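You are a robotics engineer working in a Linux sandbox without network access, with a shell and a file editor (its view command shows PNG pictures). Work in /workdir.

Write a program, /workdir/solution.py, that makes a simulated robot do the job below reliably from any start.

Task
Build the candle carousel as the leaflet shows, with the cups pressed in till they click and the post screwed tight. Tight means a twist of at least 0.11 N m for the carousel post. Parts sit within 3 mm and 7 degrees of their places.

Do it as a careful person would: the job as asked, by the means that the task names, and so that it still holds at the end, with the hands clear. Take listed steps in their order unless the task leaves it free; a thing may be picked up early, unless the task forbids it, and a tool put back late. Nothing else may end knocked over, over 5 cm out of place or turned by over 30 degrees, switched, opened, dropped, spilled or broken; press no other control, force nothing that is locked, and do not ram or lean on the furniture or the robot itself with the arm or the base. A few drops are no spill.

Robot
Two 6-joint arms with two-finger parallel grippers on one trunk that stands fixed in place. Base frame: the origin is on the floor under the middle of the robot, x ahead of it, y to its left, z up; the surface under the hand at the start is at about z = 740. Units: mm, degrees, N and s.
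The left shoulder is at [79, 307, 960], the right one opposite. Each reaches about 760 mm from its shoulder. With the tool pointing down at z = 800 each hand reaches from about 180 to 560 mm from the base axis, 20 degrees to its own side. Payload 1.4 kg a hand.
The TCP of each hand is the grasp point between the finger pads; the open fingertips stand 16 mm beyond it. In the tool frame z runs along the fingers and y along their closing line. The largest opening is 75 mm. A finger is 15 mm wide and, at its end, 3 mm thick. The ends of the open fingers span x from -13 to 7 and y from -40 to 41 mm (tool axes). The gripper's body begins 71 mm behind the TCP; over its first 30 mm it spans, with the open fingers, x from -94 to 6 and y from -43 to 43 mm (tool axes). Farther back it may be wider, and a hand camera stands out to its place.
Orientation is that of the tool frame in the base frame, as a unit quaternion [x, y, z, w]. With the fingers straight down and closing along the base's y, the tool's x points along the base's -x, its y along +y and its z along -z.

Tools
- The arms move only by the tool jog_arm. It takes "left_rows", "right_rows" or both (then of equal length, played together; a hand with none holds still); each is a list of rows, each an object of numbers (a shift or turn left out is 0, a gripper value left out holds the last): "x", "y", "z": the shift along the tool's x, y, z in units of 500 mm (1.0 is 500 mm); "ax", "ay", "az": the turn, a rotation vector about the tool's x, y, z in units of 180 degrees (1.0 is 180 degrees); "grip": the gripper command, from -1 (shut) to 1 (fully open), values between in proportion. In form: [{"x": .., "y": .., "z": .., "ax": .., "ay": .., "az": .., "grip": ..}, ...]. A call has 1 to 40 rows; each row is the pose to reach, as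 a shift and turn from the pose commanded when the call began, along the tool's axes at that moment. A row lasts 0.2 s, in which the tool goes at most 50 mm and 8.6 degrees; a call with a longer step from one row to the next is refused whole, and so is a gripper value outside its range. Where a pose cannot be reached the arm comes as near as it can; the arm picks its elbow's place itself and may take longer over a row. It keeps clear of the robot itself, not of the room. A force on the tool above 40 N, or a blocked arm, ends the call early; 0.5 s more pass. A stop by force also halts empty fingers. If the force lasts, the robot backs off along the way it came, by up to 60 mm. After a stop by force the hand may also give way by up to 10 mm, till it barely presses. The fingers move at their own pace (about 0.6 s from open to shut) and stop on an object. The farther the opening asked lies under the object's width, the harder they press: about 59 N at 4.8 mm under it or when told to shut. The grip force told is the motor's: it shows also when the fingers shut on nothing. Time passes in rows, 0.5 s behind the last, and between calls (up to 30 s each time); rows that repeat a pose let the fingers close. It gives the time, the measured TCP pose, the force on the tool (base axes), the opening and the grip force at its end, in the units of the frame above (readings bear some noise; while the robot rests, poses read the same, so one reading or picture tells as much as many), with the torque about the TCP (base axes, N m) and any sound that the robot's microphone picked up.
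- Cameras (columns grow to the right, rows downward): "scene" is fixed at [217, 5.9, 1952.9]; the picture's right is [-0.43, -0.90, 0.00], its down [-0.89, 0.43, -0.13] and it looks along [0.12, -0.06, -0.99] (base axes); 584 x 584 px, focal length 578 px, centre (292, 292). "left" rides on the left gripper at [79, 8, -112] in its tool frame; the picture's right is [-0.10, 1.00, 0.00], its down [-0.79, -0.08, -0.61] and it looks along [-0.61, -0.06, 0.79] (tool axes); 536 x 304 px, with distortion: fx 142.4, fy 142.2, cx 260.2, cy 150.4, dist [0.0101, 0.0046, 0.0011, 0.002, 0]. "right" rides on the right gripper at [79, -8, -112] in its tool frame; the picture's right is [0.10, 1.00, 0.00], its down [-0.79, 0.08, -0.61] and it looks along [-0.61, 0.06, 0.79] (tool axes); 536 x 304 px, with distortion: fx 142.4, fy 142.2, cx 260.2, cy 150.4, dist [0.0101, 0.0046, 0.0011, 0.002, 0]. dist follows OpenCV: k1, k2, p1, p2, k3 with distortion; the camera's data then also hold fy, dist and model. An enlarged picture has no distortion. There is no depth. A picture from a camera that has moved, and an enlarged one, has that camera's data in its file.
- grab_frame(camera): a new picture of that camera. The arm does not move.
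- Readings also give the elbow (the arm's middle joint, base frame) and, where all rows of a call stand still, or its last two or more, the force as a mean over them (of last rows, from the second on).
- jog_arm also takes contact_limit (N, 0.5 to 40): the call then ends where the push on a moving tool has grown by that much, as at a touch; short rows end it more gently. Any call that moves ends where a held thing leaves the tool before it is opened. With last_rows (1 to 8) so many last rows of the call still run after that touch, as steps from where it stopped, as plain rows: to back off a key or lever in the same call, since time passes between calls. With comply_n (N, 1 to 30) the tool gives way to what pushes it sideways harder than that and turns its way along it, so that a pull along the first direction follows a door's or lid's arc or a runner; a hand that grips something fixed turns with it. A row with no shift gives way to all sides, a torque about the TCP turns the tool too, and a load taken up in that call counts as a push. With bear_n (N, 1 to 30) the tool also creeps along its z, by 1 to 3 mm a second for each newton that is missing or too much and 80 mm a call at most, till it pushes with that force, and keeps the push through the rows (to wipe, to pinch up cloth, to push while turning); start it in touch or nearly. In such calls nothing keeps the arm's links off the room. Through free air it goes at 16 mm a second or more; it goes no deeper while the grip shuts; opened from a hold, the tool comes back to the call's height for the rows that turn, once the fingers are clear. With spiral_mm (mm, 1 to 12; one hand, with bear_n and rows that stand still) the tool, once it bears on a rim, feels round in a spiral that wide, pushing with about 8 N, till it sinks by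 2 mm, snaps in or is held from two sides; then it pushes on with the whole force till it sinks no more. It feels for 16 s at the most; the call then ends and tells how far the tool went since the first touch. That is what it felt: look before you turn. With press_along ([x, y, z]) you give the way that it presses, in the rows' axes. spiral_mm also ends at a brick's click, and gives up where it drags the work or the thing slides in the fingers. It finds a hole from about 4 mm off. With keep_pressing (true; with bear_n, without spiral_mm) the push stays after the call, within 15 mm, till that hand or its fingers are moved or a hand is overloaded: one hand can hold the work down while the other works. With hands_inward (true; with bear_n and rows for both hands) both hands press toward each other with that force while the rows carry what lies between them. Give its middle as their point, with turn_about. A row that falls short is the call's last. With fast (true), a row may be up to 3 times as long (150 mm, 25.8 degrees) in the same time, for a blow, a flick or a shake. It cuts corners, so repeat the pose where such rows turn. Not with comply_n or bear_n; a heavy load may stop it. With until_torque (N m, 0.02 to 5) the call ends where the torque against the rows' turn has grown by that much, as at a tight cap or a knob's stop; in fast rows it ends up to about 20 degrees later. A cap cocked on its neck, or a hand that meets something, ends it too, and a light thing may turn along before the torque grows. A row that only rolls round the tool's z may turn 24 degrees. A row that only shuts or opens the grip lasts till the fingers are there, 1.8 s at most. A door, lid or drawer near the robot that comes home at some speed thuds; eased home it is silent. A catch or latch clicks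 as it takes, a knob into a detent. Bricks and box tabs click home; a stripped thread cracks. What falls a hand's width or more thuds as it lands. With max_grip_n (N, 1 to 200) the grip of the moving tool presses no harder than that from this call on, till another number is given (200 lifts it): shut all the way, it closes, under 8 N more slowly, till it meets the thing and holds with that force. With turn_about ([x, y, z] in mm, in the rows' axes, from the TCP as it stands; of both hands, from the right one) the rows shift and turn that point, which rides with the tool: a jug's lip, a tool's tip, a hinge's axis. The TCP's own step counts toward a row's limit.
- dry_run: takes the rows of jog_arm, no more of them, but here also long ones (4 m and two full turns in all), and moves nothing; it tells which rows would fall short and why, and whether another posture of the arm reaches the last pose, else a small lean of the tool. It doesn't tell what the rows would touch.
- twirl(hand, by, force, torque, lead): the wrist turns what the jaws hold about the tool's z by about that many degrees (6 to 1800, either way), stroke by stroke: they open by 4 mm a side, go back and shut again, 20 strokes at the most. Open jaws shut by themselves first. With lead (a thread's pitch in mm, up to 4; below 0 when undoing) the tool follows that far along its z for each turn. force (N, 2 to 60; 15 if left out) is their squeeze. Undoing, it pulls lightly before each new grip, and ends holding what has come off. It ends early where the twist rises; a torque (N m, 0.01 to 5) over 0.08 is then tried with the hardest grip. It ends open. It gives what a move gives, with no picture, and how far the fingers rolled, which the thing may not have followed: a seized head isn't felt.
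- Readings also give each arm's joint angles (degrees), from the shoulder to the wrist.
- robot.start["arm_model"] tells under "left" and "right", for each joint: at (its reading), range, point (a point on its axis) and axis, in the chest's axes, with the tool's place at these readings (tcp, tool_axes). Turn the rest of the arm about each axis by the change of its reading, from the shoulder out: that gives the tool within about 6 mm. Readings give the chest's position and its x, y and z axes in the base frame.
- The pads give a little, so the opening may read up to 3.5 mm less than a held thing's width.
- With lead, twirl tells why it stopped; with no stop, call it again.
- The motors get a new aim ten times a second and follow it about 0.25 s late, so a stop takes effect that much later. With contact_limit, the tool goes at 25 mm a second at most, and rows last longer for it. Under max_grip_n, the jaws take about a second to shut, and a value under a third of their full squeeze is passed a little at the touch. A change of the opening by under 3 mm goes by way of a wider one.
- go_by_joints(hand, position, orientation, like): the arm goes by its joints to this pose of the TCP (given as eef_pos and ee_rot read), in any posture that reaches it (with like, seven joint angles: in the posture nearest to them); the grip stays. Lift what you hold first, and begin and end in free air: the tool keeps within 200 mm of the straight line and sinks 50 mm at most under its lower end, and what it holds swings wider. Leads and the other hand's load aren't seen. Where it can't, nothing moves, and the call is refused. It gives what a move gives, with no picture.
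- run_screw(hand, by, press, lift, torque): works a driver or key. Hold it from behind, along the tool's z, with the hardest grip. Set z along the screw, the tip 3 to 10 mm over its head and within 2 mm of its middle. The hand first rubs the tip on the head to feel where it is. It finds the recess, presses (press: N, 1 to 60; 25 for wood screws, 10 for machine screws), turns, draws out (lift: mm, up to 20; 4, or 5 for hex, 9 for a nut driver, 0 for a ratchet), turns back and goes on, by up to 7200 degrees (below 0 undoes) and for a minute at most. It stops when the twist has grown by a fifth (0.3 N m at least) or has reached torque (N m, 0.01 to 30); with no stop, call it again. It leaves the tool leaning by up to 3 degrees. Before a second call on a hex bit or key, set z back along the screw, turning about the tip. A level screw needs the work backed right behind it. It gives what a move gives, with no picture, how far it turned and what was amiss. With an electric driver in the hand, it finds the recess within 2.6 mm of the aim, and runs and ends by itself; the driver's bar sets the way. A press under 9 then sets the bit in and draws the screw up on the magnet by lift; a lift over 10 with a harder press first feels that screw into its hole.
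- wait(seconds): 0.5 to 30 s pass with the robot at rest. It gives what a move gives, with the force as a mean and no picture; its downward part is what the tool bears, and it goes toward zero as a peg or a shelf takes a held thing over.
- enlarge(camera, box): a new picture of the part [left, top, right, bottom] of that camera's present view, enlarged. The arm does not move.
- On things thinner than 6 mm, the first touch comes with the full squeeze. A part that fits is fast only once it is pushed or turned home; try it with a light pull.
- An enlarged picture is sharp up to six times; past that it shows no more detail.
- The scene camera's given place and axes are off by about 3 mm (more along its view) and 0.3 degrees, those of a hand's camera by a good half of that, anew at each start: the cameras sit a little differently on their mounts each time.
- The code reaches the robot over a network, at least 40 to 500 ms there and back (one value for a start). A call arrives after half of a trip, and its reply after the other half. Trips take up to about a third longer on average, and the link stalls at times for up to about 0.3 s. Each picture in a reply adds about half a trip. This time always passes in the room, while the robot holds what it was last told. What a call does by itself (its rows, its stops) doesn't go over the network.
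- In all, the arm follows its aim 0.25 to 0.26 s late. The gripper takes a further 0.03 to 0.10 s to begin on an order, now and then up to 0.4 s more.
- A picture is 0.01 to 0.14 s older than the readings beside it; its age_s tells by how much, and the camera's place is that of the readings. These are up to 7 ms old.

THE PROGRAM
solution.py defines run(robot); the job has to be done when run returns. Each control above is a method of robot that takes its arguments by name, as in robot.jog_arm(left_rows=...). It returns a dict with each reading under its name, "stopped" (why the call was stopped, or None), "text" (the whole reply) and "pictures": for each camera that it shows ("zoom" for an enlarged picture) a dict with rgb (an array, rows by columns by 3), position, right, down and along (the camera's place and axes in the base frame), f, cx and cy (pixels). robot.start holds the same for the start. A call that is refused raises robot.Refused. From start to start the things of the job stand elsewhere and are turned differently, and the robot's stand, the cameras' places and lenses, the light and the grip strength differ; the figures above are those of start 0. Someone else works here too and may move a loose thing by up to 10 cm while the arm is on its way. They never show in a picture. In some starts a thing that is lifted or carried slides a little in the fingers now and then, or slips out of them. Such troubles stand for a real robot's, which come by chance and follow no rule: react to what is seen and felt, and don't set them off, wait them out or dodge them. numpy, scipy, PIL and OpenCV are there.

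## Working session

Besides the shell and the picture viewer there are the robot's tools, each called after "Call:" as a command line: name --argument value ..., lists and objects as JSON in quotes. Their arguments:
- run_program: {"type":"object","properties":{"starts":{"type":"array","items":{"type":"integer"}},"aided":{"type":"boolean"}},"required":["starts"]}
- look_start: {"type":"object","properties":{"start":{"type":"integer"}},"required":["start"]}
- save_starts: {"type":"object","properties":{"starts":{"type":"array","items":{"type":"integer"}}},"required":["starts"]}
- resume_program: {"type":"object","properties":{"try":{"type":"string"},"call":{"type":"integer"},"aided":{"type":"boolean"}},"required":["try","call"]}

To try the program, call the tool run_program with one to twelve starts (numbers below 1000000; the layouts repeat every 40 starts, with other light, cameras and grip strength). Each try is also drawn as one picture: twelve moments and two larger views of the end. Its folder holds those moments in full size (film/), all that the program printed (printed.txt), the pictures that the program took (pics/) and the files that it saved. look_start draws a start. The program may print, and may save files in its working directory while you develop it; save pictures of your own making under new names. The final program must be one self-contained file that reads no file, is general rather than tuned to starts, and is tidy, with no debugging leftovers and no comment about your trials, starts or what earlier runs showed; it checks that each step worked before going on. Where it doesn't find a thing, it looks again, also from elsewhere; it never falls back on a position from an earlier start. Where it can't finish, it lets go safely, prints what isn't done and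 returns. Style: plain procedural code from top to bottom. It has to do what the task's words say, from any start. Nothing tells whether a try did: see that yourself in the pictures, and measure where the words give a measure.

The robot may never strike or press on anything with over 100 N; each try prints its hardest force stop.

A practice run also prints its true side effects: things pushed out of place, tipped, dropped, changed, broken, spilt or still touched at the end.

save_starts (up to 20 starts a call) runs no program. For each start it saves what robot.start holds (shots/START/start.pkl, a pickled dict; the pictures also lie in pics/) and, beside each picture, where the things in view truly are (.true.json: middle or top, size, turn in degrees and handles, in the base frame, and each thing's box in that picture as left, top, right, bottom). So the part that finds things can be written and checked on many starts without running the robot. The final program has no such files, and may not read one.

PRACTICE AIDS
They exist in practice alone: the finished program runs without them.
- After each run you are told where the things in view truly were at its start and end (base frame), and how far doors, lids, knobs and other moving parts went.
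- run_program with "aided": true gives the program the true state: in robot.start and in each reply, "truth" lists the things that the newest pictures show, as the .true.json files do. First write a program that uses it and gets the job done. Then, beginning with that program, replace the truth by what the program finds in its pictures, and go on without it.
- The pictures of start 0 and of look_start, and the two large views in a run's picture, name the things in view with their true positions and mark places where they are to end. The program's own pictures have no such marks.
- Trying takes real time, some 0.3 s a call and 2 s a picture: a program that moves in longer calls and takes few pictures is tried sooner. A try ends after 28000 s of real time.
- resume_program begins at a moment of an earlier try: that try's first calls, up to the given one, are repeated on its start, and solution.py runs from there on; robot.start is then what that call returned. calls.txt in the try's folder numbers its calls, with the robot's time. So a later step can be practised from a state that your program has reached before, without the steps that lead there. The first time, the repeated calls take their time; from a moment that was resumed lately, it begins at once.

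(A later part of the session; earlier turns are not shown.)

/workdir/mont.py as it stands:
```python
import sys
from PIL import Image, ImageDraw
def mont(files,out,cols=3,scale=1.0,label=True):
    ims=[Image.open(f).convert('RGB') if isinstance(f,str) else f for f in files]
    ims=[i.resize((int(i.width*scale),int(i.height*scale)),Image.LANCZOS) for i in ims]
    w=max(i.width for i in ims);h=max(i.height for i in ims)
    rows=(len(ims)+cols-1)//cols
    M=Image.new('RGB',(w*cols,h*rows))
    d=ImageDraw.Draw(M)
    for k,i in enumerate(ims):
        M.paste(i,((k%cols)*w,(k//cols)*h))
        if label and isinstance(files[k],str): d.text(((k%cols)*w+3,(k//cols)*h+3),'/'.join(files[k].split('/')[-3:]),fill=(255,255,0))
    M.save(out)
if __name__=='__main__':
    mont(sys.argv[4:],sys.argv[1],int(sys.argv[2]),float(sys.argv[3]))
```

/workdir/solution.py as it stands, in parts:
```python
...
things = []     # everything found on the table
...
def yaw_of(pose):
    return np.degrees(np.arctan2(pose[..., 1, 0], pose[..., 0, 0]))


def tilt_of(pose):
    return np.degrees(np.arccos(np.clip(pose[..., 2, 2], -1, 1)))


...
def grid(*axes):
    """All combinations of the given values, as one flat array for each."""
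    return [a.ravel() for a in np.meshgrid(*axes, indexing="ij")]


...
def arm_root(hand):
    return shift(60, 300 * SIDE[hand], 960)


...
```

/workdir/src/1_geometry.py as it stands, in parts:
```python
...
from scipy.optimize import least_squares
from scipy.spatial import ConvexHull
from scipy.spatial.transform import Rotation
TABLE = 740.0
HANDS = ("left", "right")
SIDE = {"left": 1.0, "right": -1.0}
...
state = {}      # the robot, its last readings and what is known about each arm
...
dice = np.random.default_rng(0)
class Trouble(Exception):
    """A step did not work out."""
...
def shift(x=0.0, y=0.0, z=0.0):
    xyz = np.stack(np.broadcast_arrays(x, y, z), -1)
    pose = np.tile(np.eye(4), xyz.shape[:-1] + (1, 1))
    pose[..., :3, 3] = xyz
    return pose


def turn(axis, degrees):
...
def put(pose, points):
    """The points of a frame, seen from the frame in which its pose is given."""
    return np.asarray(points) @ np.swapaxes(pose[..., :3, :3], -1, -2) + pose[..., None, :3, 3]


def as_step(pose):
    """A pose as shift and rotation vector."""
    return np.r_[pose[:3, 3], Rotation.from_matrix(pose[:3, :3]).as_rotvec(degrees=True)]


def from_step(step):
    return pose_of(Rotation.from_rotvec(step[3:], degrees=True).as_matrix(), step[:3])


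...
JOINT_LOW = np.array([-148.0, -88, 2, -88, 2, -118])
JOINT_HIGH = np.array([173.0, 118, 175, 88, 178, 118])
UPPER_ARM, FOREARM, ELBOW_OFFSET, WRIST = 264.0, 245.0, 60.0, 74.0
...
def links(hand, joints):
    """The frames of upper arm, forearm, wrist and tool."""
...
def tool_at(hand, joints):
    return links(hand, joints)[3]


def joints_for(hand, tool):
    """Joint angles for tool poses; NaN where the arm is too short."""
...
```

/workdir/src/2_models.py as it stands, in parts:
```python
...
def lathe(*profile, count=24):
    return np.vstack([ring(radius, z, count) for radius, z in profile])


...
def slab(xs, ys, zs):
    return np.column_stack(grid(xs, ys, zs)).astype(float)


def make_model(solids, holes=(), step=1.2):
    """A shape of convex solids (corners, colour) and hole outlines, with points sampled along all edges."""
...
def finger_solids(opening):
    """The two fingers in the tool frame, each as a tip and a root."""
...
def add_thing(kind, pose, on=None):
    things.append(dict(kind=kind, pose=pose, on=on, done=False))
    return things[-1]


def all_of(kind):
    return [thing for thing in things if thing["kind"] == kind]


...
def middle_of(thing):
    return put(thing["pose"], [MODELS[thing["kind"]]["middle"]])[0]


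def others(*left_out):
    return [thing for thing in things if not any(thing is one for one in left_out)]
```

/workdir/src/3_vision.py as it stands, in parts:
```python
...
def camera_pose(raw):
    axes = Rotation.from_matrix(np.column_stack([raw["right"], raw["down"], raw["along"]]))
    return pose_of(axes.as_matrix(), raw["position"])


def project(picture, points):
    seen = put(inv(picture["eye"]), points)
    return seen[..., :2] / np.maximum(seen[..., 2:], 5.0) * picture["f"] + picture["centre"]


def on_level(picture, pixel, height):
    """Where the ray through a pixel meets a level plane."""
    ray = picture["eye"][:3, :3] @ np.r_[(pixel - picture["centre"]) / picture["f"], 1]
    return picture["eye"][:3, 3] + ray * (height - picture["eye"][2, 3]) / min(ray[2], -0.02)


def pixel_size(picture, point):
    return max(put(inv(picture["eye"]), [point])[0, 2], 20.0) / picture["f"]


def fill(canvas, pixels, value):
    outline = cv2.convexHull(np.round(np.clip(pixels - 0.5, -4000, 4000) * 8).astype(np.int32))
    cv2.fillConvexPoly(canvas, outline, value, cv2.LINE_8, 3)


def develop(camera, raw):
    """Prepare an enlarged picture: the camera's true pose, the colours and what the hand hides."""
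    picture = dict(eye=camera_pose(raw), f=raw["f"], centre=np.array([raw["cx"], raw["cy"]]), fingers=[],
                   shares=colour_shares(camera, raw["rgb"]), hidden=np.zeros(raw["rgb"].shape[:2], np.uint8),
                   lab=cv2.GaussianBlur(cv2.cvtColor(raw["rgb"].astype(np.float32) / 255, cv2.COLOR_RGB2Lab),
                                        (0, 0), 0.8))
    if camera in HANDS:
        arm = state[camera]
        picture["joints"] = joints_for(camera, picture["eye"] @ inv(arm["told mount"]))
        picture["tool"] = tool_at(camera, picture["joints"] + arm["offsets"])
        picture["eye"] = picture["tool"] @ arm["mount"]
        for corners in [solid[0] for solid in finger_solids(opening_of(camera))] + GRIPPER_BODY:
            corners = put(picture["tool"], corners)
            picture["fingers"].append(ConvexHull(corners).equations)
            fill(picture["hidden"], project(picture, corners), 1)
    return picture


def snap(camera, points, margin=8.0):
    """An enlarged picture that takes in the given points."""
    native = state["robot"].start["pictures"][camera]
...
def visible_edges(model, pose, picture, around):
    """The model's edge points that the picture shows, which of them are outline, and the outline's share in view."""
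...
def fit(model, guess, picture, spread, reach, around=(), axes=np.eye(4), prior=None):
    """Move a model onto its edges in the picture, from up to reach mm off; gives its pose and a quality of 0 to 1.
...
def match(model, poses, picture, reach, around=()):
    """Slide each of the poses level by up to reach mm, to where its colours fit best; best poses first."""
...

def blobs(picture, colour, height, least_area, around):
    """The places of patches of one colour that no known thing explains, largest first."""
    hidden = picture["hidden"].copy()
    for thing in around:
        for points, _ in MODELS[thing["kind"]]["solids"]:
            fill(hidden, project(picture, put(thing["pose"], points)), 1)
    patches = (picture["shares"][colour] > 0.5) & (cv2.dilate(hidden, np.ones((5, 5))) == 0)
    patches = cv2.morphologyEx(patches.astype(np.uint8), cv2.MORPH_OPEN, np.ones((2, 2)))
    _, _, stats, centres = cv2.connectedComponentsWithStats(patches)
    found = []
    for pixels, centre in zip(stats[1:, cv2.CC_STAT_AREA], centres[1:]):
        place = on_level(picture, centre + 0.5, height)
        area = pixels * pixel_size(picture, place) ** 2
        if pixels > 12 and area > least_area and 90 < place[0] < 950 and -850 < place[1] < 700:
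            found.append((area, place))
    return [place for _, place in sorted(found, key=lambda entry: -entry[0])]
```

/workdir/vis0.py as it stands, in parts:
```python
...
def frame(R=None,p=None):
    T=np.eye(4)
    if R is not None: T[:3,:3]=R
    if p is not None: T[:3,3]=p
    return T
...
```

```bash
cd /workdir && cat > src/4_arm.py <<'E'


# ---------------------------------------------------------------- moving an arm

FRICTION = np.array([0.13, 0.25, 0.2, 0.2, 0.17, 0.2])      # how far each joint stays behind its command
FULL_OPENING = 75.0


def call(control, **arguments):
    state["reading"] = getattr(state["robot"], control)(**arguments)
    return state["reading"]


def told_joints(hand):
    """The joint angles as the motors tell them, sharpened by the finer reading of the tool's place."""
    tool = tool_at(hand, np.delete(state["reading"][hand + "_joint angles"], 2))
    tool[:3, 3] = state["reading"][hand + "_eef_pos"]
    return joints_for(hand, tool)


def joints_of(hand):
    return told_joints(hand) + state[hand]["offsets"]


def tool_of(hand):
    return tool_at(hand, joints_of(hand))


def opening_of(hand):
    return state["reading"][hand + "_grip_width"]


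def row_of(pose):
    step = as_step(pose)
    return dict(zip(("x", "y", "z", "ax", "ay", "az"), map(float, np.r_[step[:3] / 500, step[3:] / 180])))


def subdivide(hand, path, millimetres, degrees):
    """Cut a path of joint angles into steps in which the tool goes no farther than this."""
    fine = [np.asarray(path[0])]
    for start, end in zip(path, path[1:]):
        tools = tool_at(hand, np.linspace(start, end, 9))
        steps = inv(tools[:-1]) @ tools[1:]
        angles = Rotation.from_matrix(steps[:, :3, :3]).magnitude()
        count = 8 * max(norm(steps[:, :3, 3], axis=1).max() / millimetres, np.degrees(angles.max()) / degrees)
        fine += list(np.linspace(start, end, int(count) + 2)[1:])
    return np.array(fine)


def follow(hand, path, pace=35.0, **options):
    """Drive through these joint angles, making up for the joints' friction; gives the reply of the last call."""
    arm = state[hand]
    path = subdivide(hand, [joints_of(hand), *path], pace, 6.5) - arm["offsets"]
    for first in range(0, len(path) - 1, 24):
        origin = inv(tool_at(hand, path[first] + arm["slack"]))
        rows = []
        for last, joints in zip(path[first:], path[first + 1:first + 25]):
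            arm["slack"] = np.clip(arm["slack"] + 3 * (joints - last), -FRICTION, FRICTION)
            rows.append(row_of(origin @ tool_at(hand, joints + arm["slack"])))
        reply = call("jog_arm", **{hand + "_rows": rows + rows[-1:]}, **options)
        if reply["stopped"]:
            arm["slack"] = np.zeros(6)
            break
    return reply


def line_to(hand, goal):
    """The joint angles along a straight move of the tool."""
    start = tool_of(hand)
    step = as_step(inv(start) @ goal)
    count = int(max(norm(step[:3]) / 8, norm(step[3:]) / 4)) + 1
    path = joints_for(hand, np.array([start @ from_step(step * (k + 1) / count) for k in range(count)]))
    if not np.all(joint_room(hand, path) > 0):
        raise Trouble("out of the arm's reach")
    return path


def move(hand, goal, pace=12.0):
    """Move the tool straight through free air."""
    stopped = follow(hand, line_to(hand, goal), pace)["stopped"]
    if stopped:
        raise Trouble(f"the {hand} arm was stopped: {stopped}")


def settle(hand, goal, within=0.5, point=(0, 0, 0)):
    """Move straight, then correct by the readings till this point of the tool is on its goal."""
    for _ in range(6):
        move(hand, goal)
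        if norm(put(tool_of(hand), [point]) - put(goal, [point])) < within:
            return


def set_fingers(hand, opening, squeeze=200):
    grip = float(np.clip(2 * opening / FULL_OPENING - 1, -1, 1))
    call("jog_arm", **{hand + "_rows": [dict(grip=grip)]}, max_grip_n=squeeze)
    return opening_of(hand)


# ---------------------------------------------------------------- keeping clear

SHELF = make_model([(slab((-80, 170), (-430, 430), (812, 877)), "dark"),
                    (lathe((45, 877), (45, 1500), count=12), "dark")]
                   + [(lathe((58, 877), (58, 1015), count=12) + [60, y, 0], "dark") for y in (-300, 300)], step=200)
FOREARM_BALLS = np.array([(0, 0, 0, 48)] + [(x, 0, ELBOW_OFFSET, 42) for x in (20, 70, 120, 170, 210)], float)
WRIST_BALLS = np.array([(0, -22, 0, 42), (0, 22, 0, 42), (25, 0, 50, 40), (WRIST, 0, 55, 42), (WRIST, 0, 0, 38)], float)


def finger_balls(opening):
    """Balls (x, y, z, radius) that fill the fingers, in the tool frame."""
    balls = []
    for z in (14.8, 12.5, 10, 7, 4, 0, -4, -9, -15, -22, -30, -40, -50, -60):
        back = np.interp(z, (-57, -45, -12, 14, 16), (-90, -60, -29, -8, -6))
        inner, outer = np.interp(z, (-60, -12, 14), (2.3, 0.7, 0.25)), np.interp(z, (-60, -12, 15), (27, 7.4, 2.7))
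        radius = (outer - inner) / 2
        for x in np.linspace(back + radius, 6.3 - radius, 2 + int((6.3 - back - 2 * radius) / max(4, 1.7 * radius))):
            balls += [(x, side * (opening / 2 + inner + radius), z, radius) for side in (-1, 1)]
    return np.array(balls)


def hand_balls(hand, opening):
    """The whole hand, thickened the more the farther from the fingertips."""
    camera = state[hand]["mount"][:3, 3]
    body = [(x, y, -84, 18) for x in (-80, -56, -32, -8) for y in (-36, -12, 12, 36)]
    neck = [(-44, 0, z, 32) for z in (-115, -140)]
    stalk = [(x, camera[1], -112, 9) for x in (5, 20, 35, 50, 62)] + [(*camera, 16)]
    balls = np.vstack([finger_balls(opening), body, neck, stalk])
    balls[:, 3] += 0.025 * norm(balls[:, :3] - [0, 0, 14], axis=1)
    return balls


def part_balls(kind, in_hand):
    points = MODELS[kind]["point"]
    points = put(in_hand, points[np.unique(np.round(points / 5), axis=0, return_index=True)[1]])
    return np.c_[points, np.ones(len(points))]


def arm_balls(hand, joints, carried):
    """Centres and radii of the balls that fill forearm, wrist and what the wrist carries."""
    _, fore, wrist, tool = links(hand, joints)
    groups = (fore, FOREARM_BALLS), (wrist, WRIST_BALLS), (tool, carried)
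    return (np.concatenate([put(frame, balls[:, :3]) for frame, balls in groups], -2),
            np.concatenate([balls[:, 3] for _, balls in groups]))


def model_gaps(centres, radii, obstacles, far=25.0):
    """For each set of balls, its gap to the nearest of the obstacles (model, pose)."""
    gaps = np.full(len(centres), far)
    reach = radii[:, None] + far
    low, high = (centres - reach).min(1), (centres + reach).max(1)
    for model, pose in obstacles:
        for (corners, _), planes in zip(model["solids"], model["planes"]):
            corners = put(pose, corners)
            sets = np.flatnonzero(np.all((high > corners.min(0)) & (low < corners.max(0)), 1))
            near = np.all(abs(centres[sets] - (corners.min(0) + corners.max(0)) / 2)
                          < np.ptp(corners, axis=0) / 2 + reach, 2)
            row, ball = np.nonzero(near)
            if len(row):
                points = put(inv(pose), centres[sets[row], ball])
                np.minimum.at(gaps, sets[row], np.max(points @ planes[:, :3].T + planes[:, 3], 1) - radii[ball])
    return gaps


def placed(some_things):
    return [(MODELS[thing["kind"]], thing["pose"]) for thing in some_things]


def gaps_at(hand, joints, carried, around, floor=None):
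    """For each posture, the arm's gap to the things around, the table, the wall and the robot itself."""
    centres, radii = arm_balls(hand, joints, carried)
    gaps = model_gaps(centres, radii, placed(around) + [(SHELF, np.eye(4))])
    gaps = np.minimum(gaps, np.min(centres[..., 2] - radii, 1) - (floor or state["floor"]))
    gaps = np.minimum(gaps, state["wall"] - np.max(centres[..., 1] + radii, 1))
    bulky = np.flatnonzero(radii > 14)
    centres, radii = centres[:, bulky], radii[bulky]
    other = HANDS[1 - HANDS.index(hand)]
    other_centres, other_radii = arm_balls(other, joints_of(other), hand_balls(other, opening_of(other)))
    for centre, radius in zip(other_centres[other_radii > 14], other_radii[other_radii > 14]):
        gaps = np.minimum(gaps, np.min(norm(centres - centre, axis=2) - radii, 1) - radius - 30)
    own = put(inv(links(hand, joints)[0]), centres[:, len(FOREARM_BALLS):])
    own[..., 2] -= np.clip(own[..., 2], 0, UPPER_ARM)
    return np.minimum(gaps, np.min(norm(own, axis=2) - radii[len(FOREARM_BALLS):], 1) - 45)


def joint_room(hand, joints):
    """How many degrees a posture is from the nearest joint limit or the stretched elbow."""
    told = joints - state[hand]["offsets"]
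    room = np.minimum(told - JOINT_LOW, JOINT_HIGH - told)
    room[..., 2] = np.minimum(room[..., 2], told[..., 2] - 22)
    return np.nan_to_num(room.min(-1), nan=-1.0)


def route(hand, goal):
    """A path of joint angles through free air to the goal posture."""
    arm, start = state[hand], joints_of(hand)
    carried = hand_balls(hand, opening_of(hand))
    if arm["load"]:
        carried = np.vstack([carried, part_balls(arm["load"]["kind"], arm["in hand"])])
    around, floor = others(arm["load"]), max(state["floor"], TABLE + 45)
    ends = np.array([start, goal])
    end_tools, end_gaps = tool_at(hand, ends), gaps_at(hand, ends, carried, around, floor)

    def clear(joints):
        """Wide gaps are asked for, except close to an end that is tight itself."""
        tools = tool_at(hand, joints)[:, None]
        away = norm(tools[..., :3, 3] - end_tools[:, :3, 3], axis=2)
        wanted = np.minimum(np.min(end_gaps - 1 + 0.15 * np.maximum(away - 10, 0), 1), 16)
        true_gaps = gaps_at(hand, joints, carried, around) if min(end_gaps) < 2 else np.inf
        return ((gaps_at(hand, joints, carried, around, floor) >= wanted)
                & (true_gaps >= min(2, gaps_at(hand, ends, carried, around).min() - 0.5) if min(end_gaps) < 2 else True))

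    if clear(subdivide(hand, ends, 8, 3)).all():
        return [goal]
    rises = shift(z=np.array([25.0, 60, 110, 170, 240]))[:, None] @ end_tools
    backs = end_tools @ shift(z=-np.array([30.0, 70, 130]))[:, None]
    nodes = np.vstack([joints_for(hand, rises).reshape(-1, 6), joints_for(hand, backs).reshape(-1, 6)])
    for count, scatter in ((40, 10), (120, 18), (300, 28)):
        between = start + dice.uniform(-0.1, 1.1, (count, 1)) * (goal - start)
        nodes = np.vstack([nodes, between + dice.normal([0, -scatter, -scatter / 2, 0, 0, 0], scatter, (count, 6))])
        nodes = nodes[joint_room(hand, nodes) > 3]
        nodes = nodes[clear(nodes)]
        points = np.vstack([ends, nodes])
        lengths = norm((points[:, None] - points) * [1, 1, 0.8, 0.5, 0.5, 0.4], axis=2) + 5
        checked = set()
        while len(checked) < 2 * count:
            before = dijkstra(lengths, indices=0, return_predecessors=True)[1]
            if before[1] < 0:
                break
            chain = [1]
            while chain[0] != 0:
                chain.insert(0, before[chain[0]])
            for edge in zip(chain, chain[1:]):
                if edge not in checked:
                    checked.add(edge)
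                    if not clear(subdivide(hand, points[list(edge)], 8, 3)).all():
                        lengths[edge] = lengths[edge[::-1]] = np.inf
                        break
            else:
                return list(points[chain[1:]])
    raise Trouble(f"no free way for the {hand} arm")


def travel(hand, goal):
    """Take the arm through free air to the goal posture."""
    stopped = follow(hand, route(hand, goal), 35.0 if state[hand]["load"] is None else 25.0)["stopped"]
    if stopped:
        raise Trouble(f"the {hand} arm was stopped: {stopped}")


def pointing(azimuth, tilt):
    """The tool turned this way about the vertical, its fingers leaning forward from straight down."""
    return turn(Z, azimuth) @ turn(Y, 180 - tilt)


def park(hand):
    goal = joints_for(hand, shift(285, 390 * SIDE[hand], 1060) @ pointing(20 * SIDE[hand], 10))
    if norm(joints_of(hand) - goal) > 5:
        travel(hand, goal)


def take_turn(hand):
    """Get the other arm out of this one's way."""
    park(HANDS[1 - HANDS.index(hand)])
E
sed -i 's/^from scipy.spatial import ConvexHull/from scipy.sparse.csgraph import dijkstra\nfrom scipy.spatial import ConvexHull/; /^from scipy import ndimage/d' src/1_geometry.py
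```

```text
(no output)
```

```bash
cd /workdir && python - <<'E'
s=open('src/4_arm.py').read()
a=s.index('def gaps_at(');b=s.index('def joint_room(')
s=s[:a]+'''def gaps_at(hand, joints, carried, around):
    """For each posture, the arm's gap to things, wall and robot, and its height over the table."""
    centres, radii = arm_balls(hand, joints, carried)
    heights = np.min(centres[..., 2] - radii, 1) - state["floor"]
    gaps = model_gaps(centres, radii, placed(around) + [(SHELF, np.eye(4))])
    gaps = np.minimum(gaps, state["wall"] - np.max(centres[..., 1] + radii, 1))
    centres, radii = centres[:, radii > 14], radii[radii > 14]
    other = HANDS[1 - HANDS.index(hand)]
    other_centres, other_radii = arm_balls(other, joints_of(other), hand_balls(other, opening_of(other)))
    for centre, radius in zip(other_centres[other_radii > 14], other_radii[other_radii > 14]):
        gaps = np.minimum(gaps, np.min(norm(centres - centre, axis=2) - radii, 1) - radius - 30)
    own = put(inv(links(hand, joints)[0]), centres[:, len(FOREARM_BALLS):])
    own[..., 2] -= np.clip(own[..., 2], 0, UPPER_ARM)
    gaps = np.minimum(gaps, np.min(norm(own, axis=2) - radii[len(FOREARM_BALLS):], 1) - 45)
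    return np.c_[gaps, heights]


def carried_by(hand):
    arm = state[hand]
    load = [part_balls(arm["load"]["kind"], arm["in hand"])] if arm["load"] else []
    return np.vstack([hand_balls(hand, opening_of(hand))] + load)


'''+s[b:]
a=s.index('    arm, start = state[hand], joints_of(hand)\n');b=s.index('    if clear(subdivide(hand, ends, 8, 3)).all():')
s=s[:a]+'''    start, carried, around = joints_of(hand), carried_by(hand), others(state[hand]["load"])
    ends = np.array([start, goal])
    end_tools, end_gaps = tool_at(hand, ends), gaps_at(hand, ends, carried, around)

    def clear(joints):
        """Wide gaps are asked for, except close to an end that is tight itself."""
        away = norm(tool_at(hand, joints)[:, None, :3, 3] - end_tools[:, :3, 3], axis=2)
        wanted = np.min(end_gaps - 1.5 + np.maximum(away[..., None] - 12, 0) * [0.12, 0.4], 1)
        return np.all(gaps_at(hand, joints, carried, around) >= np.minimum(wanted, [16, 60]), 1)

'''+s[b:]
s=s.replace('''for y in (-300, 300)], step=200)''','''for y in (-300, 300)], step=30)''')
open('src/4_arm.py','w').write(s)
s=open('src/3_vision.py').read()
s=s.replace('''            fill(picture["hidden"], project(picture, corners), 1)
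    return picture''','''            fill(picture["hidden"], project(picture, corners), 1)
    shelf = SHELF["point"][SHELF["solid"] == 0]
    shelf = shelf[put(inv(picture["eye"]), shelf)[:, 2] > 20]
    if len(shelf):
        fill(picture["hidden"], project(picture, shelf), 1)
    return picture''')
a=s.index('def blobs(')
s=s[:a]+'''def patches(picture, colour, height, least_area):
    """The patches of one colour on the table that no known thing explains, as pixel count and place."""
    hidden = picture["hidden"].copy()
    for thing in things:
        for points, _ in MODELS[thing["kind"]]["solids"]:
            fill(hidden, project(picture, put(thing["pose"], points)), 1)
    mask = (picture["shares"][colour] > 0.5) & (cv2.dilate(hidden, np.ones((5, 5))) == 0)
    mask = cv2.morphologyEx(mask.astype(np.uint8), cv2.MORPH_OPEN, np.ones((3, 3)))
    _, _, stats, centres = cv2.connectedComponentsWithStats(mask)
    found = []
    for pixels, centre in zip(stats[1:, cv2.CC_STAT_AREA], centres[1:]):
        place = on_level(picture, centre + 0.5, TABLE + height)
        on_table = np.all((place[:2] > state["table"][0]) & (place[:2] < state["table"][1]))
        if on_table and pixels * pixel_size(picture, place) ** 2 > least_area:
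            found.append((pixels, place))
    return found
'''
open('src/3_vision.py','w').write(s)
E
cat > src/5_survey.py <<'E'


# ---------------------------------------------------------------- finding the things

def resting(height, pitch=0.0, roll=0.0):
    return shift(z=TABLE + height) @ turn(Y, pitch) @ turn(X, roll)


ALL_ROUND = np.arange(0.0, 360, 12)
# How each kind can lie on the table, the likeliest way first, and the turns that look different.
RESTING = {
    "base": [(resting(BASE_HEIGHT), np.arange(0.0, 90, 7.5))],
    "full rack": [(resting(0), np.arange(0.0, 360, 6))],
    "vane rack": [(resting(0), np.arange(0.0, 180, 4))],
    "hub": [(resting(17), np.arange(0.0, 60, 7.5)), (resting(26.4, 143), ALL_ROUND[::2]), (resting(27, 180), [0])],
    "cup": [(resting(13), [0]), (resting(15, 180), [0]), (resting(14, 48), ALL_ROUND[::2]),
            (resting(16, 117.5), ALL_ROUND[::2])],
    "candle": [(resting(6.5, 90), ALL_ROUND), (resting(0), [0])],
    "post": [(resting(10, 90), np.arange(0.0, 360, 6)), (resting(0), [0])],
    "vane": [(resting(*way), ALL_ROUND) for way in ((6.2, -3.7, -76), (26, 0, 0), (7, -8.3, 90), (18.5, 6.6, 144),
                                                    (11.5, 11, 10), (12, -20, -35), (22, 15, -70))],
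}
# The colour that gives each kind away, its height, its least area, and how far it may lie from the middle.
CLUES = {"base": ("brown", 20, 7000, 45), "full rack": ("wood", 25, 2500, 90), "vane rack": ("wood", 25, 2500, 90),
         "hub": ("brown", 20, 1500, 25), "cup": ("brass", 15, 150, 18), "candle": ("red", 8, 150, 25),
         "post": ("wood", 10, 1000, 50), "vane": ("steel", 15, 130, 32)}
GOOD_FIT = 0.55


def corners_of(thing):
    return put(thing["pose"], MODELS[thing["kind"]]["corners"])


def recognise(kind, picture, place, around, reach=None):
    """The pose and quality of the best fitting thing of this kind near a place."""
    model, best = MODELS[kind], (None, 0.0)
    levels = [0.0] + [corners_of(thing)[0:, 2].min() - TABLE + top for thing in around
                      for support, top in (("base", BASE_HEIGHT), ("vane rack", 26), ("candle rack", 28))
                      if thing["kind"] == support and kind in PARTS and state["dropped"]
                      and model_gaps(place[None, None], np.zeros(1), placed([thing]))[0] < 20]
    for rank, (level, (rest, yaws)) in enumerate((level, way) for level in levels for way in RESTING[kind]):
        poses = shift(z=level) @ turn(Z, np.array(yaws, float)) @ rest
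        middles = put(poses, [model["middle"]])[:, 0]
        place_here = on_level(picture, project(picture, [place])[0], middles[0, 2])
        poses = shift(*(place_here - middles).T) @ poses
        loose = (3, 1.5, 1.5) if tilt_of(rest) < 1 and state["floor"] == TABLE else (8, 6, 6)
        for guess in match(model, poses, picture, reach or CLUES[kind][3], around)[:2]:
            pose, quality = fit(model, guess, picture, (15, 15, *loose, 15), 2.5 + model["radius"] / 12, around)
            if quality - 0.05 * (rank > 0) > best[1]:
                best = pose, quality - 0.05 * (rank > 0)
        if best[1] > 0.85:
            break
    return best


def collect(kind, count, pictures):
    """Add things of one kind that the pictures show, till there are this many."""
    colour, height, area, _ = CLUES[kind]
    clues = [(pixels, place, picture) for picture in pictures for pixels, place in patches(picture, colour, height, area)]
    found = []
    for _, place, picture in sorted(clues, key=lambda clue: -clue[0])[:40]:
        if all(norm(place - seen) > 22 or quality < 0.8 for quality, _, seen in found):
            pose, quality = recognise(kind, picture, place, things)
            if quality > GOOD_FIT:
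                found.append((quality, pose, place))
    model = MODELS[kind]
    for _, pose, _ in sorted(found, key=lambda entry: -entry[0]):
        middle = put(pose, [model["middle"]])[0]
        apart = all(norm(middle - middle_of(thing)) > 0.6 * model["radius"] for thing in all_of(kind))
        if apart and len(all_of(kind)) < count:
            add_thing(kind, pose)
    return len(all_of(kind)) == count


def look_at(hand, point, distance, unlike=()):
    """Bring the hand's camera to where it sees a point from steeply above, and otherwise than from the given postures."""
    bearing = np.degrees(np.arctan2(*(point - arm_root(hand)[:3, 3])[1::-1]))
    swing, tilt, off_axis, farther = grid(np.arange(-90, 91, 15), np.arange(-40, 51, 10), (8, 20), (1, 1.25, 1.6))
    tools = pointing(bearing + swing, tilt)
    sight = (tools @ turn(Y, -off_axis))[:, :3, 2]
    tools[:, :3, 3] = point - sight * (distance * farther)[:, None] - put(tools, [state[hand]["mount"][:3, 3]])[:, 0]
    joints = joints_for(hand, tools)
    cost = np.degrees(np.arccos(-sight[:, 2])) + 50 * (farther - 1) + 0.15 * abs(swing) + 0.3 * off_axis
    for posture in unlike:
        cost += 80 * np.exp(-(norm(joints - posture, axis=1) / 70) ** 2)
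    usable = np.flatnonzero(joint_room(hand, joints) > 8)
    gaps = gaps_at(hand, joints[usable], carried_by(hand), others(state[hand]["load"])) if len(usable) else 0
    usable = usable[np.all(gaps > np.array([20, 60 if state["floor"] == TABLE else 0]), -1)]
    if not len(usable):
        raise Trouble(f"the {hand} camera cannot be brought to look there")
    best = joints[usable[np.argmin(cost[usable])]]
    take_turn(hand)
    travel(hand, best)
    return best


def nearer_hand(point):
    return "left" if point[1] > 0 else "right"


def table_pictures(round_number):
    """Pictures that cover the table; each round looks from other places."""
    pictures = []
    for hand in HANDS:
        for x in (230, 420, 620):
            spot = np.array([x, 280 * SIDE[hand], TABLE]) + (dice.uniform(-70, 70, 3) * [1, 1.5, 0] if round_number else 0)
            seen = state.setdefault(("seen from", hand, x), [])
            seen.append(look_at(hand, spot, 340, seen[-2:]))
            pictures += [snap(hand, spot + slab((-110, 110), ys, [0])) for ys in ((-400, 30), (-30, 400))]
    return pictures


def map_table(pictures):
    """Find the table's edges, the wall beside it and the leaflet on it, from where the table's colour shows."""
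    xs, ys = np.arange(60.0, 1040, 4), np.arange(-900.0, 800, 4)
    cells = np.column_stack(grid(xs, ys, [TABLE]))
    blue = np.zeros((len(xs), len(ys)), np.float32)
    for picture in pictures:
        pixels = project(picture, cells).reshape(len(xs), len(ys), 2).astype(np.float32)
        blue = np.maximum(blue, cv2.remap(picture["shares"]["table"] * (1 - picture["hidden"]), pixels, None,
                                          cv2.INTER_LINEAR))
    across, along = ys[(blue > 0.6).sum(0) > 35], xs[(blue > 0.6).sum(1) > 50]
    state["table"] = np.array([[min(along.min(), 170), across.min()], [along.max() + 100, across.max()]])
    state["wall"] = across.max() + 100
    foot = np.ones((21, 121), np.float32)
    foot[10:, 8:-8] = -1
    best = []
    for yaw in np.arange(-12.0, 13, 2):
        canvas = cv2.warpAffine(np.pad(foot, ((15, 15), (0, 0))), cv2.getRotationMatrix2D((60, 25), yaw, 1), (121, 51))
        _, score, _, (column, row) = cv2.minMaxLoc(cv2.matchTemplate(blue - 0.5, canvas, cv2.TM_CCORR)[100:])
        best.append((score, xs[100 + row + 25] - 6, ys[column + 60], yaw))
    _, x, y, yaw = max(best)
    add_thing("leaflet", shift(x, y, TABLE) @ turn(Z, yaw))


def find_all(wanted, pictures):
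    """Collect the wanted numbers of things; while some are missing, look again from elsewhere."""
    for round_number in range(1, 5):
        if all([len(all_of(kind)) == count or collect(kind, count, pictures) for kind, count in wanted.items()]):
            return True
        if round_number < 4:
            pictures += table_pictures(round_number)
            pictures += [snap("scene", slab((x, x + 330), (y, y + 330), [TABLE])) for x in (150, 450)
                         for y in (-690, -380, -70, 240)] if round_number == 2 else []
    return False


# ---------------------------------------------------------------- calibration

def set_up(robot):
    state.clear()
    things.clear()
    state.update(robot=robot, reading=robot.start, floor=TABLE + 215, wall=560.0, sightings=[], dropped=False,
                 table=np.array([[90.0, -850], [1000, 700]]))
    for hand in HANDS:
        mount = inv(tool_at(hand, told_joints(hand))) @ camera_pose(robot.start["pictures"][hand])
        state[hand] = {"offsets": np.zeros(6), "slack": np.zeros(6), "told mount": mount, "mount": mount, "load": None}


def calibrate_camera(hand):
    """Find where the camera really sits on the hand, from how it sees the fingertips."""
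    picture = snap(hand, put(tool_of(hand), slab((-30, 6), (-48, 48), (-20, 16))))
    picture["fingers"] = []
    model = make_model(finger_solids(opening_of(hand))[:2], step=0.8)
    guesses = picture["tool"] @ shift(*grid((-2.5, 2.5), (-2.5, 2.5), [0]))
    pose, quality = max((fit(model, guess, picture, (3, 3, 3, 0.02, 0.02, 0.02), 4, prior=picture["tool"])
                         for guess in guesses), key=lambda result: result[1])
    if quality > 0.4:
        state[hand]["mount"] = inv(pose) @ picture["eye"]
    return quality > 0.4


def solve_offsets(base):
    """Choose the joints' offsets so that all sightings agree on one base, lying level on the table."""
    def base_pose(values):
        return shift(values[12], values[13], TABLE + BASE_HEIGHT) @ turn(Z, values[14])

    def errors(values):
        parts = [values[:12] / 3]
        for hand, joints, seen in state["sightings"]:
            offsets = values[:12].reshape(2, 6)[HANDS.index(hand)]
            error = inv(base_pose(values)) @ tool_at(hand, joints + offsets) @ seen
            error = error @ turn(Z, -90 * np.round(yaw_of(error) / 90))
            parts.append(as_step(error) / [1, 1, 1.3, 0.35, 0.35, 0.5])
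        return np.concatenate(parts)

    start = np.r_[state["left"]["offsets"], state["right"]["offsets"], base["pose"][:2, 3], yaw_of(base["pose"])]
    values = least_squares(errors, start, loss="soft_l1", f_scale=1.5).x
    state["left"]["offsets"], state["right"]["offsets"], base["pose"] = values[:6], values[6:12], base_pose(values)


def calibrate_arm(hand, base, distances):
    """Look at the base from several sides and distances, and correct the joints' readings by it."""
    postures = [joints + state[hand]["offsets"] for side, joints, _ in state["sightings"] if side == hand]
    sighted = 0
    for distance in distances * 2:
        postures.append(look_at(hand, base["pose"][:3, 3], distance, postures))
        picture = snap(hand, corners_of(base), 15 if sighted else 40)
        pose, quality = recognise("base", picture, middle_of(base), others(base))
        if quality > GOOD_FIT:
            pose, quality = fit(MODELS["base"], pose, picture, (30, 30, 30, 10, 10, 10), 2, others(base))
            state["sightings"].append((hand, picture["joints"], inv(picture["tool"]) @ pose))
            solve_offsets(base)
            sighted += 1
        if sighted == len(distances):
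            return
    if sighted < 2:
        raise Trouble(f"the {hand} camera does not see the base well enough")


def survey():
    """Calibrate both arms and find everything on the table."""
    for hand in HANDS:
        move(hand, shift(z=70) @ tool_of(hand), 30)
    for hand in HANDS:
        park(hand)
    for hand in HANDS:
        set_fingers(hand, FULL_OPENING)
        for x in (400, 300, 500):
            look_at(hand, np.array([x, 100 * SIDE[hand], TABLE]), 400)
            if calibrate_camera(hand):
                break
        else:
            raise Trouble(f"the {hand} camera does not see the fingers")
    if not find_all({"base": 1}, [snap("right", slab((280, 680), (-300, 200), [TABLE]))]):
        raise Trouble("the base was not found")
    base = all_of("base")[0]
    for hand in HANDS[::-1]:
        calibrate_arm(hand, base, [340, 340, 400, 340])
    pictures = table_pictures(0)
    state["floor"] = TABLE
    map_table(pictures)
    state["floor"] = TABLE + 215
    complete = find_all({"full rack": 1, "vane rack": 1, "hub": 1, "cup": 4, "vane": 6}, pictures)
    if not all_of("full rack"):
        raise Trouble("the rack with the candles was not found")
    rack = all_of("full rack")[0]
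    rack["kind"] = "candle rack"
    for kind, seat in [("post", RACKED_POST)] + [("candle", seat) for seat in RACKED_CANDLES]:
        add_thing(kind, rack["pose"] @ seat, rack)
    state["floor"] = TABLE
    for hand in HANDS[::-1]:
        calibrate_arm(hand, base, [220, 220, 260])
    return complete
E
cat > src/6_x.py <<'E'
PARTS=("post","cup","candle","hub","vane")
def run(robot):
    set_up(robot)
    print(survey())
E
cat > dev.py <<'E'


# ======== development hooks (not part of the solution)
import pickle as _pk, time as _tm, traceback as _tb, os as _os
np.set_printoptions(precision=2,suppress=True,linewidth=170)
_L=open('dev.txt','w');_D=dict(n=0,calls=0,truth={},rec=[],t0=_tm.time());_os.makedirs('ov',exist_ok=True)
def log(*a): print(f"[{_D['calls']}]",*a,file=_L,flush=True)
_print=print
def print(*a,**k):
    _print(*a,**k)
    if 'file' not in k: log('PRINT',*a)
class _Robot:
    def __init__(s,r): s.r=r;s.start=r.start;s.Refused=r.Refused;_D['truth0']=r.start.get('truth')
    def __getattr__(s,n):
        def f(**k):
            _D['calls']+=1;r=getattr(s.r,n)(**k)
            if r.get('truth'): _D['truth']=r['truth']
            if r.get('stopped'): log('STOP',n,r['stopped'])
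            t=r['text']
            if n!='enlarge':
                ex=[l for l in t.split('\n') if not any(l.startswith(x) for x in('time','left_','right_','chest'))]
                if ex: log('TEXT',n,' | '.join(ex)[:400])
            return r
        return f
_develop=develop
def develop(camera,raw):
    p=_develop(camera,raw);p['rgb']=raw['rgb'];p['id']=_D['calls'];p['cam']=camera
    _pk.dump({k:v for k,v in p.items() if k not in('shares','lab','rgb','hidden')}|dict(hidden=cv2.imencode('.png',p['hidden'])[1],things=[(t['kind'],t['pose']) for t in things],tone=state['table tone',camera],truth=_D['truth']),open(f"ov/{p['id']:04d}.pkl",'wb'))
    return p
def overlay(picture,items,name):
    im=picture['rgb'].copy()
    for model,pose in items:
        index,outline,_=visible_edges(model,pose,picture,())
        for (u,v),o in zip(project(picture,put(pose,model['point'][index])),outline):
            im[int(v),int(u)]=(0,255,0) if o else (255,0,255)
    cv2.putText(im,name,(3,12),0,.4,(255,255,0));cv2.imwrite(f"ov/{name.split()[0]}.png",im[...,::-1])
_recognise=recognise
def recognise(kind,picture,place,*a,**k):
    pose,q=_recognise(kind,picture,place,*a,**k);_D['n']+=1
    log('recognise',kind,'pic',picture['id'],place.round(),'q %.2f'%q,'' if pose is None else (put(pose,[MODELS[kind]['middle']])[0].round(1),Rotation.from_matrix(pose[:3,:3]).as_euler('ZYX',degrees=True).round()),'t%.0f'%(_tm.time()-_D['t0']))
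    if pose is not None: overlay(picture,[(MODELS[kind],pose)],f"{picture['id']:04d}_{_D['n']}_{kind.replace(' ','')} {q:.2f}")
    return pose,q
_solve=solve_offsets
def solve_offsets(base):
    _solve(base);log('offsets',state['left']['offsets'],state['right']['offsets'],base['pose'][:2,3],'%.1f'%yaw_of(base['pose']))
_calcam=calibrate_camera
def calibrate_camera(hand):
    r=_calcam(hand);log('mount',hand,r,state[hand]['told mount'][:3,3],state[hand]['mount'][:3,3]);return r
_NAMES={'base':'carousel base','candle':'small red candle','hub':'rotor hub','vane':'rotor vane','cup':'candle cup','post':'carousel post'}
def dump_things(truth=None):
    for t in things:
        m=middle_of(t);o=''
        c=[x for x in (truth or _D['truth0'] or []) if x['name']==_NAMES.get(t['kind'],t['kind'])]
        if c: x=min(c,key=lambda x:norm(m-x['centre']));o=f"err {m-x['centre']} true yaw {x['yaw']} tilt {x['tilt']}"
        log('THING',t['kind'],m.round(1),Rotation.from_matrix(t['pose'][:3,:3]).as_euler('ZYX',degrees=True).round(),'done' if t['done'] else '',o)
def checkpoint(name): _pk.dump(({k:v for k,v in state.items() if k!='robot'},things,state['robot'].start),open(name+'.pkl','wb'));log('CHECKPOINT',name)
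_survey=survey
def survey():
    r=_survey();dump_things();log('table',state['table'].ravel());checkpoint('survey');return r
_run=run
def run(robot):
    try: _run(_Robot(robot))
    except Exception: log(_tb.format_exc());_print(_tb.format_exc()[-600:])
    log('END real %.0f s cpu %.0f s'%(_tm.time()-_D['t0'],_tm.process_time()))
E
cat > build.sh <<'E'
#!/bin/bash
# build.sh [dev]
cd /workdir; cat src/[0-9]*.py > solution.py; [ "$1" = dev ] && cat dev.py >> solution.py; python -m py_compile solution.py && wc -l solution.py
E
chmod +x build.sh; ./build.sh dev
```

```text
1092 solution.py
```

Call:
run_program --starts '[4]' --aided true

```text
start 4: the program ran to its end; ended at 58 s after 31 calls; force stops 0; side effects: none; picture: runs/009_start4/film.png
truly, at the start (base frame, mm): carousel base middle [407.0, -97.0, 756.0], turned -149.0 degrees; small red candle middle [443.0, 262.0, 788.0], turned -102.0 degrees; small red candle middle [435.0, 223.0, 788.0], turned -102.0 degrees; small red candle middle [427.0, 184.0, 788.0], turned -102.0 degrees; small red candle middle [419.0, 145.0, 788.0], turned -102.0 degrees; rotor hub middle [258.0, -343.0, 762.0], turned -159.0 degrees; rotor vane middle [290.0, -470.0, 750.0], turned -137.0 degrees; rotor vane middle [203.0, -10.0, 750.0], turned 106.0 degrees; rotor vane middle [479.0, -313.0, 750.0], turned 160.0 degrees; rotor vane middle [377.0, -630.0, 750.0], turned -94.0 degrees; rotor vane middle [481.0, -424.0, 750.0], turned 77.0 degrees; rotor vane middle [404.0, -541.0, 770.0], turned -3.0 degrees; candle cup middle [275.0, 188.0, 754.0], turned 147.0 degrees; candle cup middle [523.0, 263.0, 754.0], turned -32.0 degrees; candle cup middle [432.0, 396.0, 754.0], turned -126.0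 degrees; candle cup middle [242.0, -214.0, 754.0], turned 119.0 degrees
truly, at the end (base frame, mm): carousel base middle [407.0, -97.0, 756.0], turned -149.0 degrees; small red candle middle [443.0, 262.0, 788.0], turned -102.0 degrees; small red candle middle [435.0, 223.0, 788.0], turned -102.0 degrees; small red candle middle [427.0, 184.0, 788.0], turned -102.0 degrees; small red candle middle [419.0, 145.0, 788.0], turned -102.0 degrees; rotor hub middle [258.0, -343.0, 762.0], turned -159.0 degrees; rotor vane middle [290.0, -470.0, 750.0], turned -137.0 degrees; rotor vane middle [203.0, -10.0, 750.0], turned 106.0 degrees; rotor vane middle [479.0, -313.0, 750.0], turned 160.0 degrees; rotor vane middle [377.0, -630.0, 750.0], turned -94.0 degrees; rotor vane middle [481.0, -424.0, 750.0], turned 77.0 degrees; rotor vane middle [404.0, -541.0, 770.0], turned -3.0 degrees; candle cup middle [275.0, 188.0, 754.0], turned 147.0 degrees; candle cup middle [523.0, 263.0, 754.0], turned -32.0 degrees; candle cup middle [432.0, 396.0, 754.0], turned -126.0 degrees; candle cup middle [242.0, -214.0, 754.0], turned 119.0 degrees
 in run
    print(survey())
          ~~~~~~^^
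  File "solution.py", line 1087, in survey
    r=_survey();dump_things();log('table',state['table'].ravel());checkpoint('survey');return r
  File "solution.py", line 1010, in survey
    pictures = table_pictures(0)
  File "solution.py", line 888, in table_pictures
    seen.append(look_at(hand, spot, 340, seen[-2:]))
                ~~~~~~~^^^^^^^^^^^^^^^^^^^^^^^^^^^^
  File "solution.py", line 870, in look_at
    raise Trouble(f"the {hand} camera cannot be brought to look there")
<run_path>.Trouble: the left camera cannot be brought to look there
```

```bash
cd /workdir; cut -c1-230 runs/009_start4/dev.txt | head -40; python mont.py v/a.png 3 1 runs/009_start4/ov/*.png
```

```text
[1] TEXT jog_arm left joints allow a turn about the tool's z of: [110.0, -140.0]
[2] TEXT jog_arm right joints allow a turn about the tool's z of: [130.0, -120.0]
[3] TEXT jog_arm left joints allow a turn about the tool's z of: [120.0, -130.0]
[4] TEXT jog_arm right joints allow a turn about the tool's z of: [130.0, -120.0]
[5] TEXT jog_arm left joints allow a turn about the tool's z of: [120.0, -130.0]
[6] TEXT jog_arm left joints allow a turn about the tool's z of: [120.0, -120.0]
[7] mount left True [  78.04    8.08 -113.11] [  80.83    6.15 -113.08]
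[8] TEXT jog_arm right joints allow a turn about the tool's z of: [130.0, -120.0]
[9] TEXT jog_arm left joints allow a turn about the tool's z of: [120.0, -130.0]
[10] TEXT jog_arm right joints allow a turn about the tool's z of: [120.0, -120.0]
[11] mount right True [  79.08   -8.54 -112.49] [  80.41  -10.69 -113.49]
[12] recognise base pic 12 [ 389. -114.  760.] q 0.98 (array([ 408.7, -101. ,  756.6]), array([78.,  1.,  0.])) t12
[13] TEXT jog_arm right joints allow a turn about the tool's z of: [120.0, -120.0]
[14] recognise base pic 14 [ 409. -101.  757.] q 0.94 (array([ 408.5, -102.2,  758.1]), array([78.,  1.,  0.])) t13
[14] offsets [0. 0. 0. 0. 0. 0.] [-0.    0.27 -0.06 -0.7  -0.48  0.09] [411.2  -96.51] 77.8
[15] TEXT jog_arm right joints allow a turn about the tool's z of: [190.0, -50.0]
[16] recognise base pic 16 [411. -97. 756.] q 0.90 (array([410.7, -95.9, 755.9]), array([78.,  0., -0.])) t16
[16] offsets [0. 0. 0. 0. 0. 0.] [-0.    0.67 -0.69 -0.49 -0.57  0.33] [411.95 -94.8 ] 77.6
[17] TEXT jog_arm right joints allow a turn about the tool's z of: [90.0, -160.0]
[18] recognise base pic 18 [412. -95. 756.] q 0.83 (array([412.8, -91.7, 759.9]), array([-12.,   0.,  -0.])) t19
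[18] offsets [0. 0. 0. 0. 0. 0.] [-0.   -0.21  0.61 -1.04 -0.67  0.19] [410.04 -94.74] 77.9
[19] TEXT jog_arm right joints allow a turn about the tool's z of: [50.0, -190.0]
[20] recognise base pic 20 [410. -95. 756.] q 0.87 (array([410.3, -96.3, 757. ]), array([78., -0.,  0.])) t21
[20] offsets [0. 0. 0. 0. 0. 0.] [ 0.   -0.17  0.6  -1.08 -0.59  0.26] [410.66 -95.5 ] 77.7
[21] TEXT jog_arm right joints allow a turn about the tool's z of: [130.0, -120.0]
[22] TEXT jog_arm left joints allow a turn about the tool's z of: [90.0, -150.0]
[23] recognise base pic 23 [411. -96. 756.] q 0.33 (array([ 437.6, -151.5,  769.1]), array([60., -4., -0.])) t26
[24] TEXT jog_arm left joints allow a turn about the tool's z of: [120.0, -120.0]
[25] recognise base pic 25 [411. -96. 756.] q 0.94 (array([ 414.4, -120.2,  768.4]), array([-15.,  -4.,  -2.])) t29
[25] offsets [-1.91  0.36  0.7   2.95 -0.11  1.94] [ 1.15 -0.17  0.59 -1.08 -0.59  0.29] [406.44 -88.48] 78.9
[26] TEXT jog_arm left joints allow a turn about the tool's z of: [190.0, -50.0]
[27] recognise base pic 27 [406. -88. 756.] q 0.83 (array([407.9, -89.9, 759.6]), array([79.,  0.,  0.])) t31
[27] offsets [-1.92 -0.13  1.84  2.15 -0.25  1.33] [ 1.07 -0.15  0.57 -1.08 -0.59  0.35] [406.73 -88.81] 78.7
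[28] TEXT jog_arm left joints allow a turn about the tool's z of: [50.0, -180.0]
[29] recognise base pic 29 [407. -89. 756.] q 0.77 (array([407.9, -88.1, 754. ]), array([78.,  1., -0.])) t34
[29] offsets [-1.94 -0.24  1.79  2.38 -0.29  1.41] [ 1.2  -0.12  0.53 -1.07 -0.6   0.46] [406.3  -87.83] 78.7
[30] TEXT jog_arm left joints allow a turn about the tool's z of: [150.0, -90.0]
[31] recognise base pic 31 [406. -88. 756.] q 0.79 (array([406.9, -87. , 755.5]), array([-11.,   0.,  -0.])) t37
[31] offsets [-1.89 -0.09  1.53  2.46 -0.29  1.31] [ 1.11 -0.14  0.55 -1.07 -0.6   0.38] [406.6  -88.49] 78.7
[31] Traceback (most recent call last):
```

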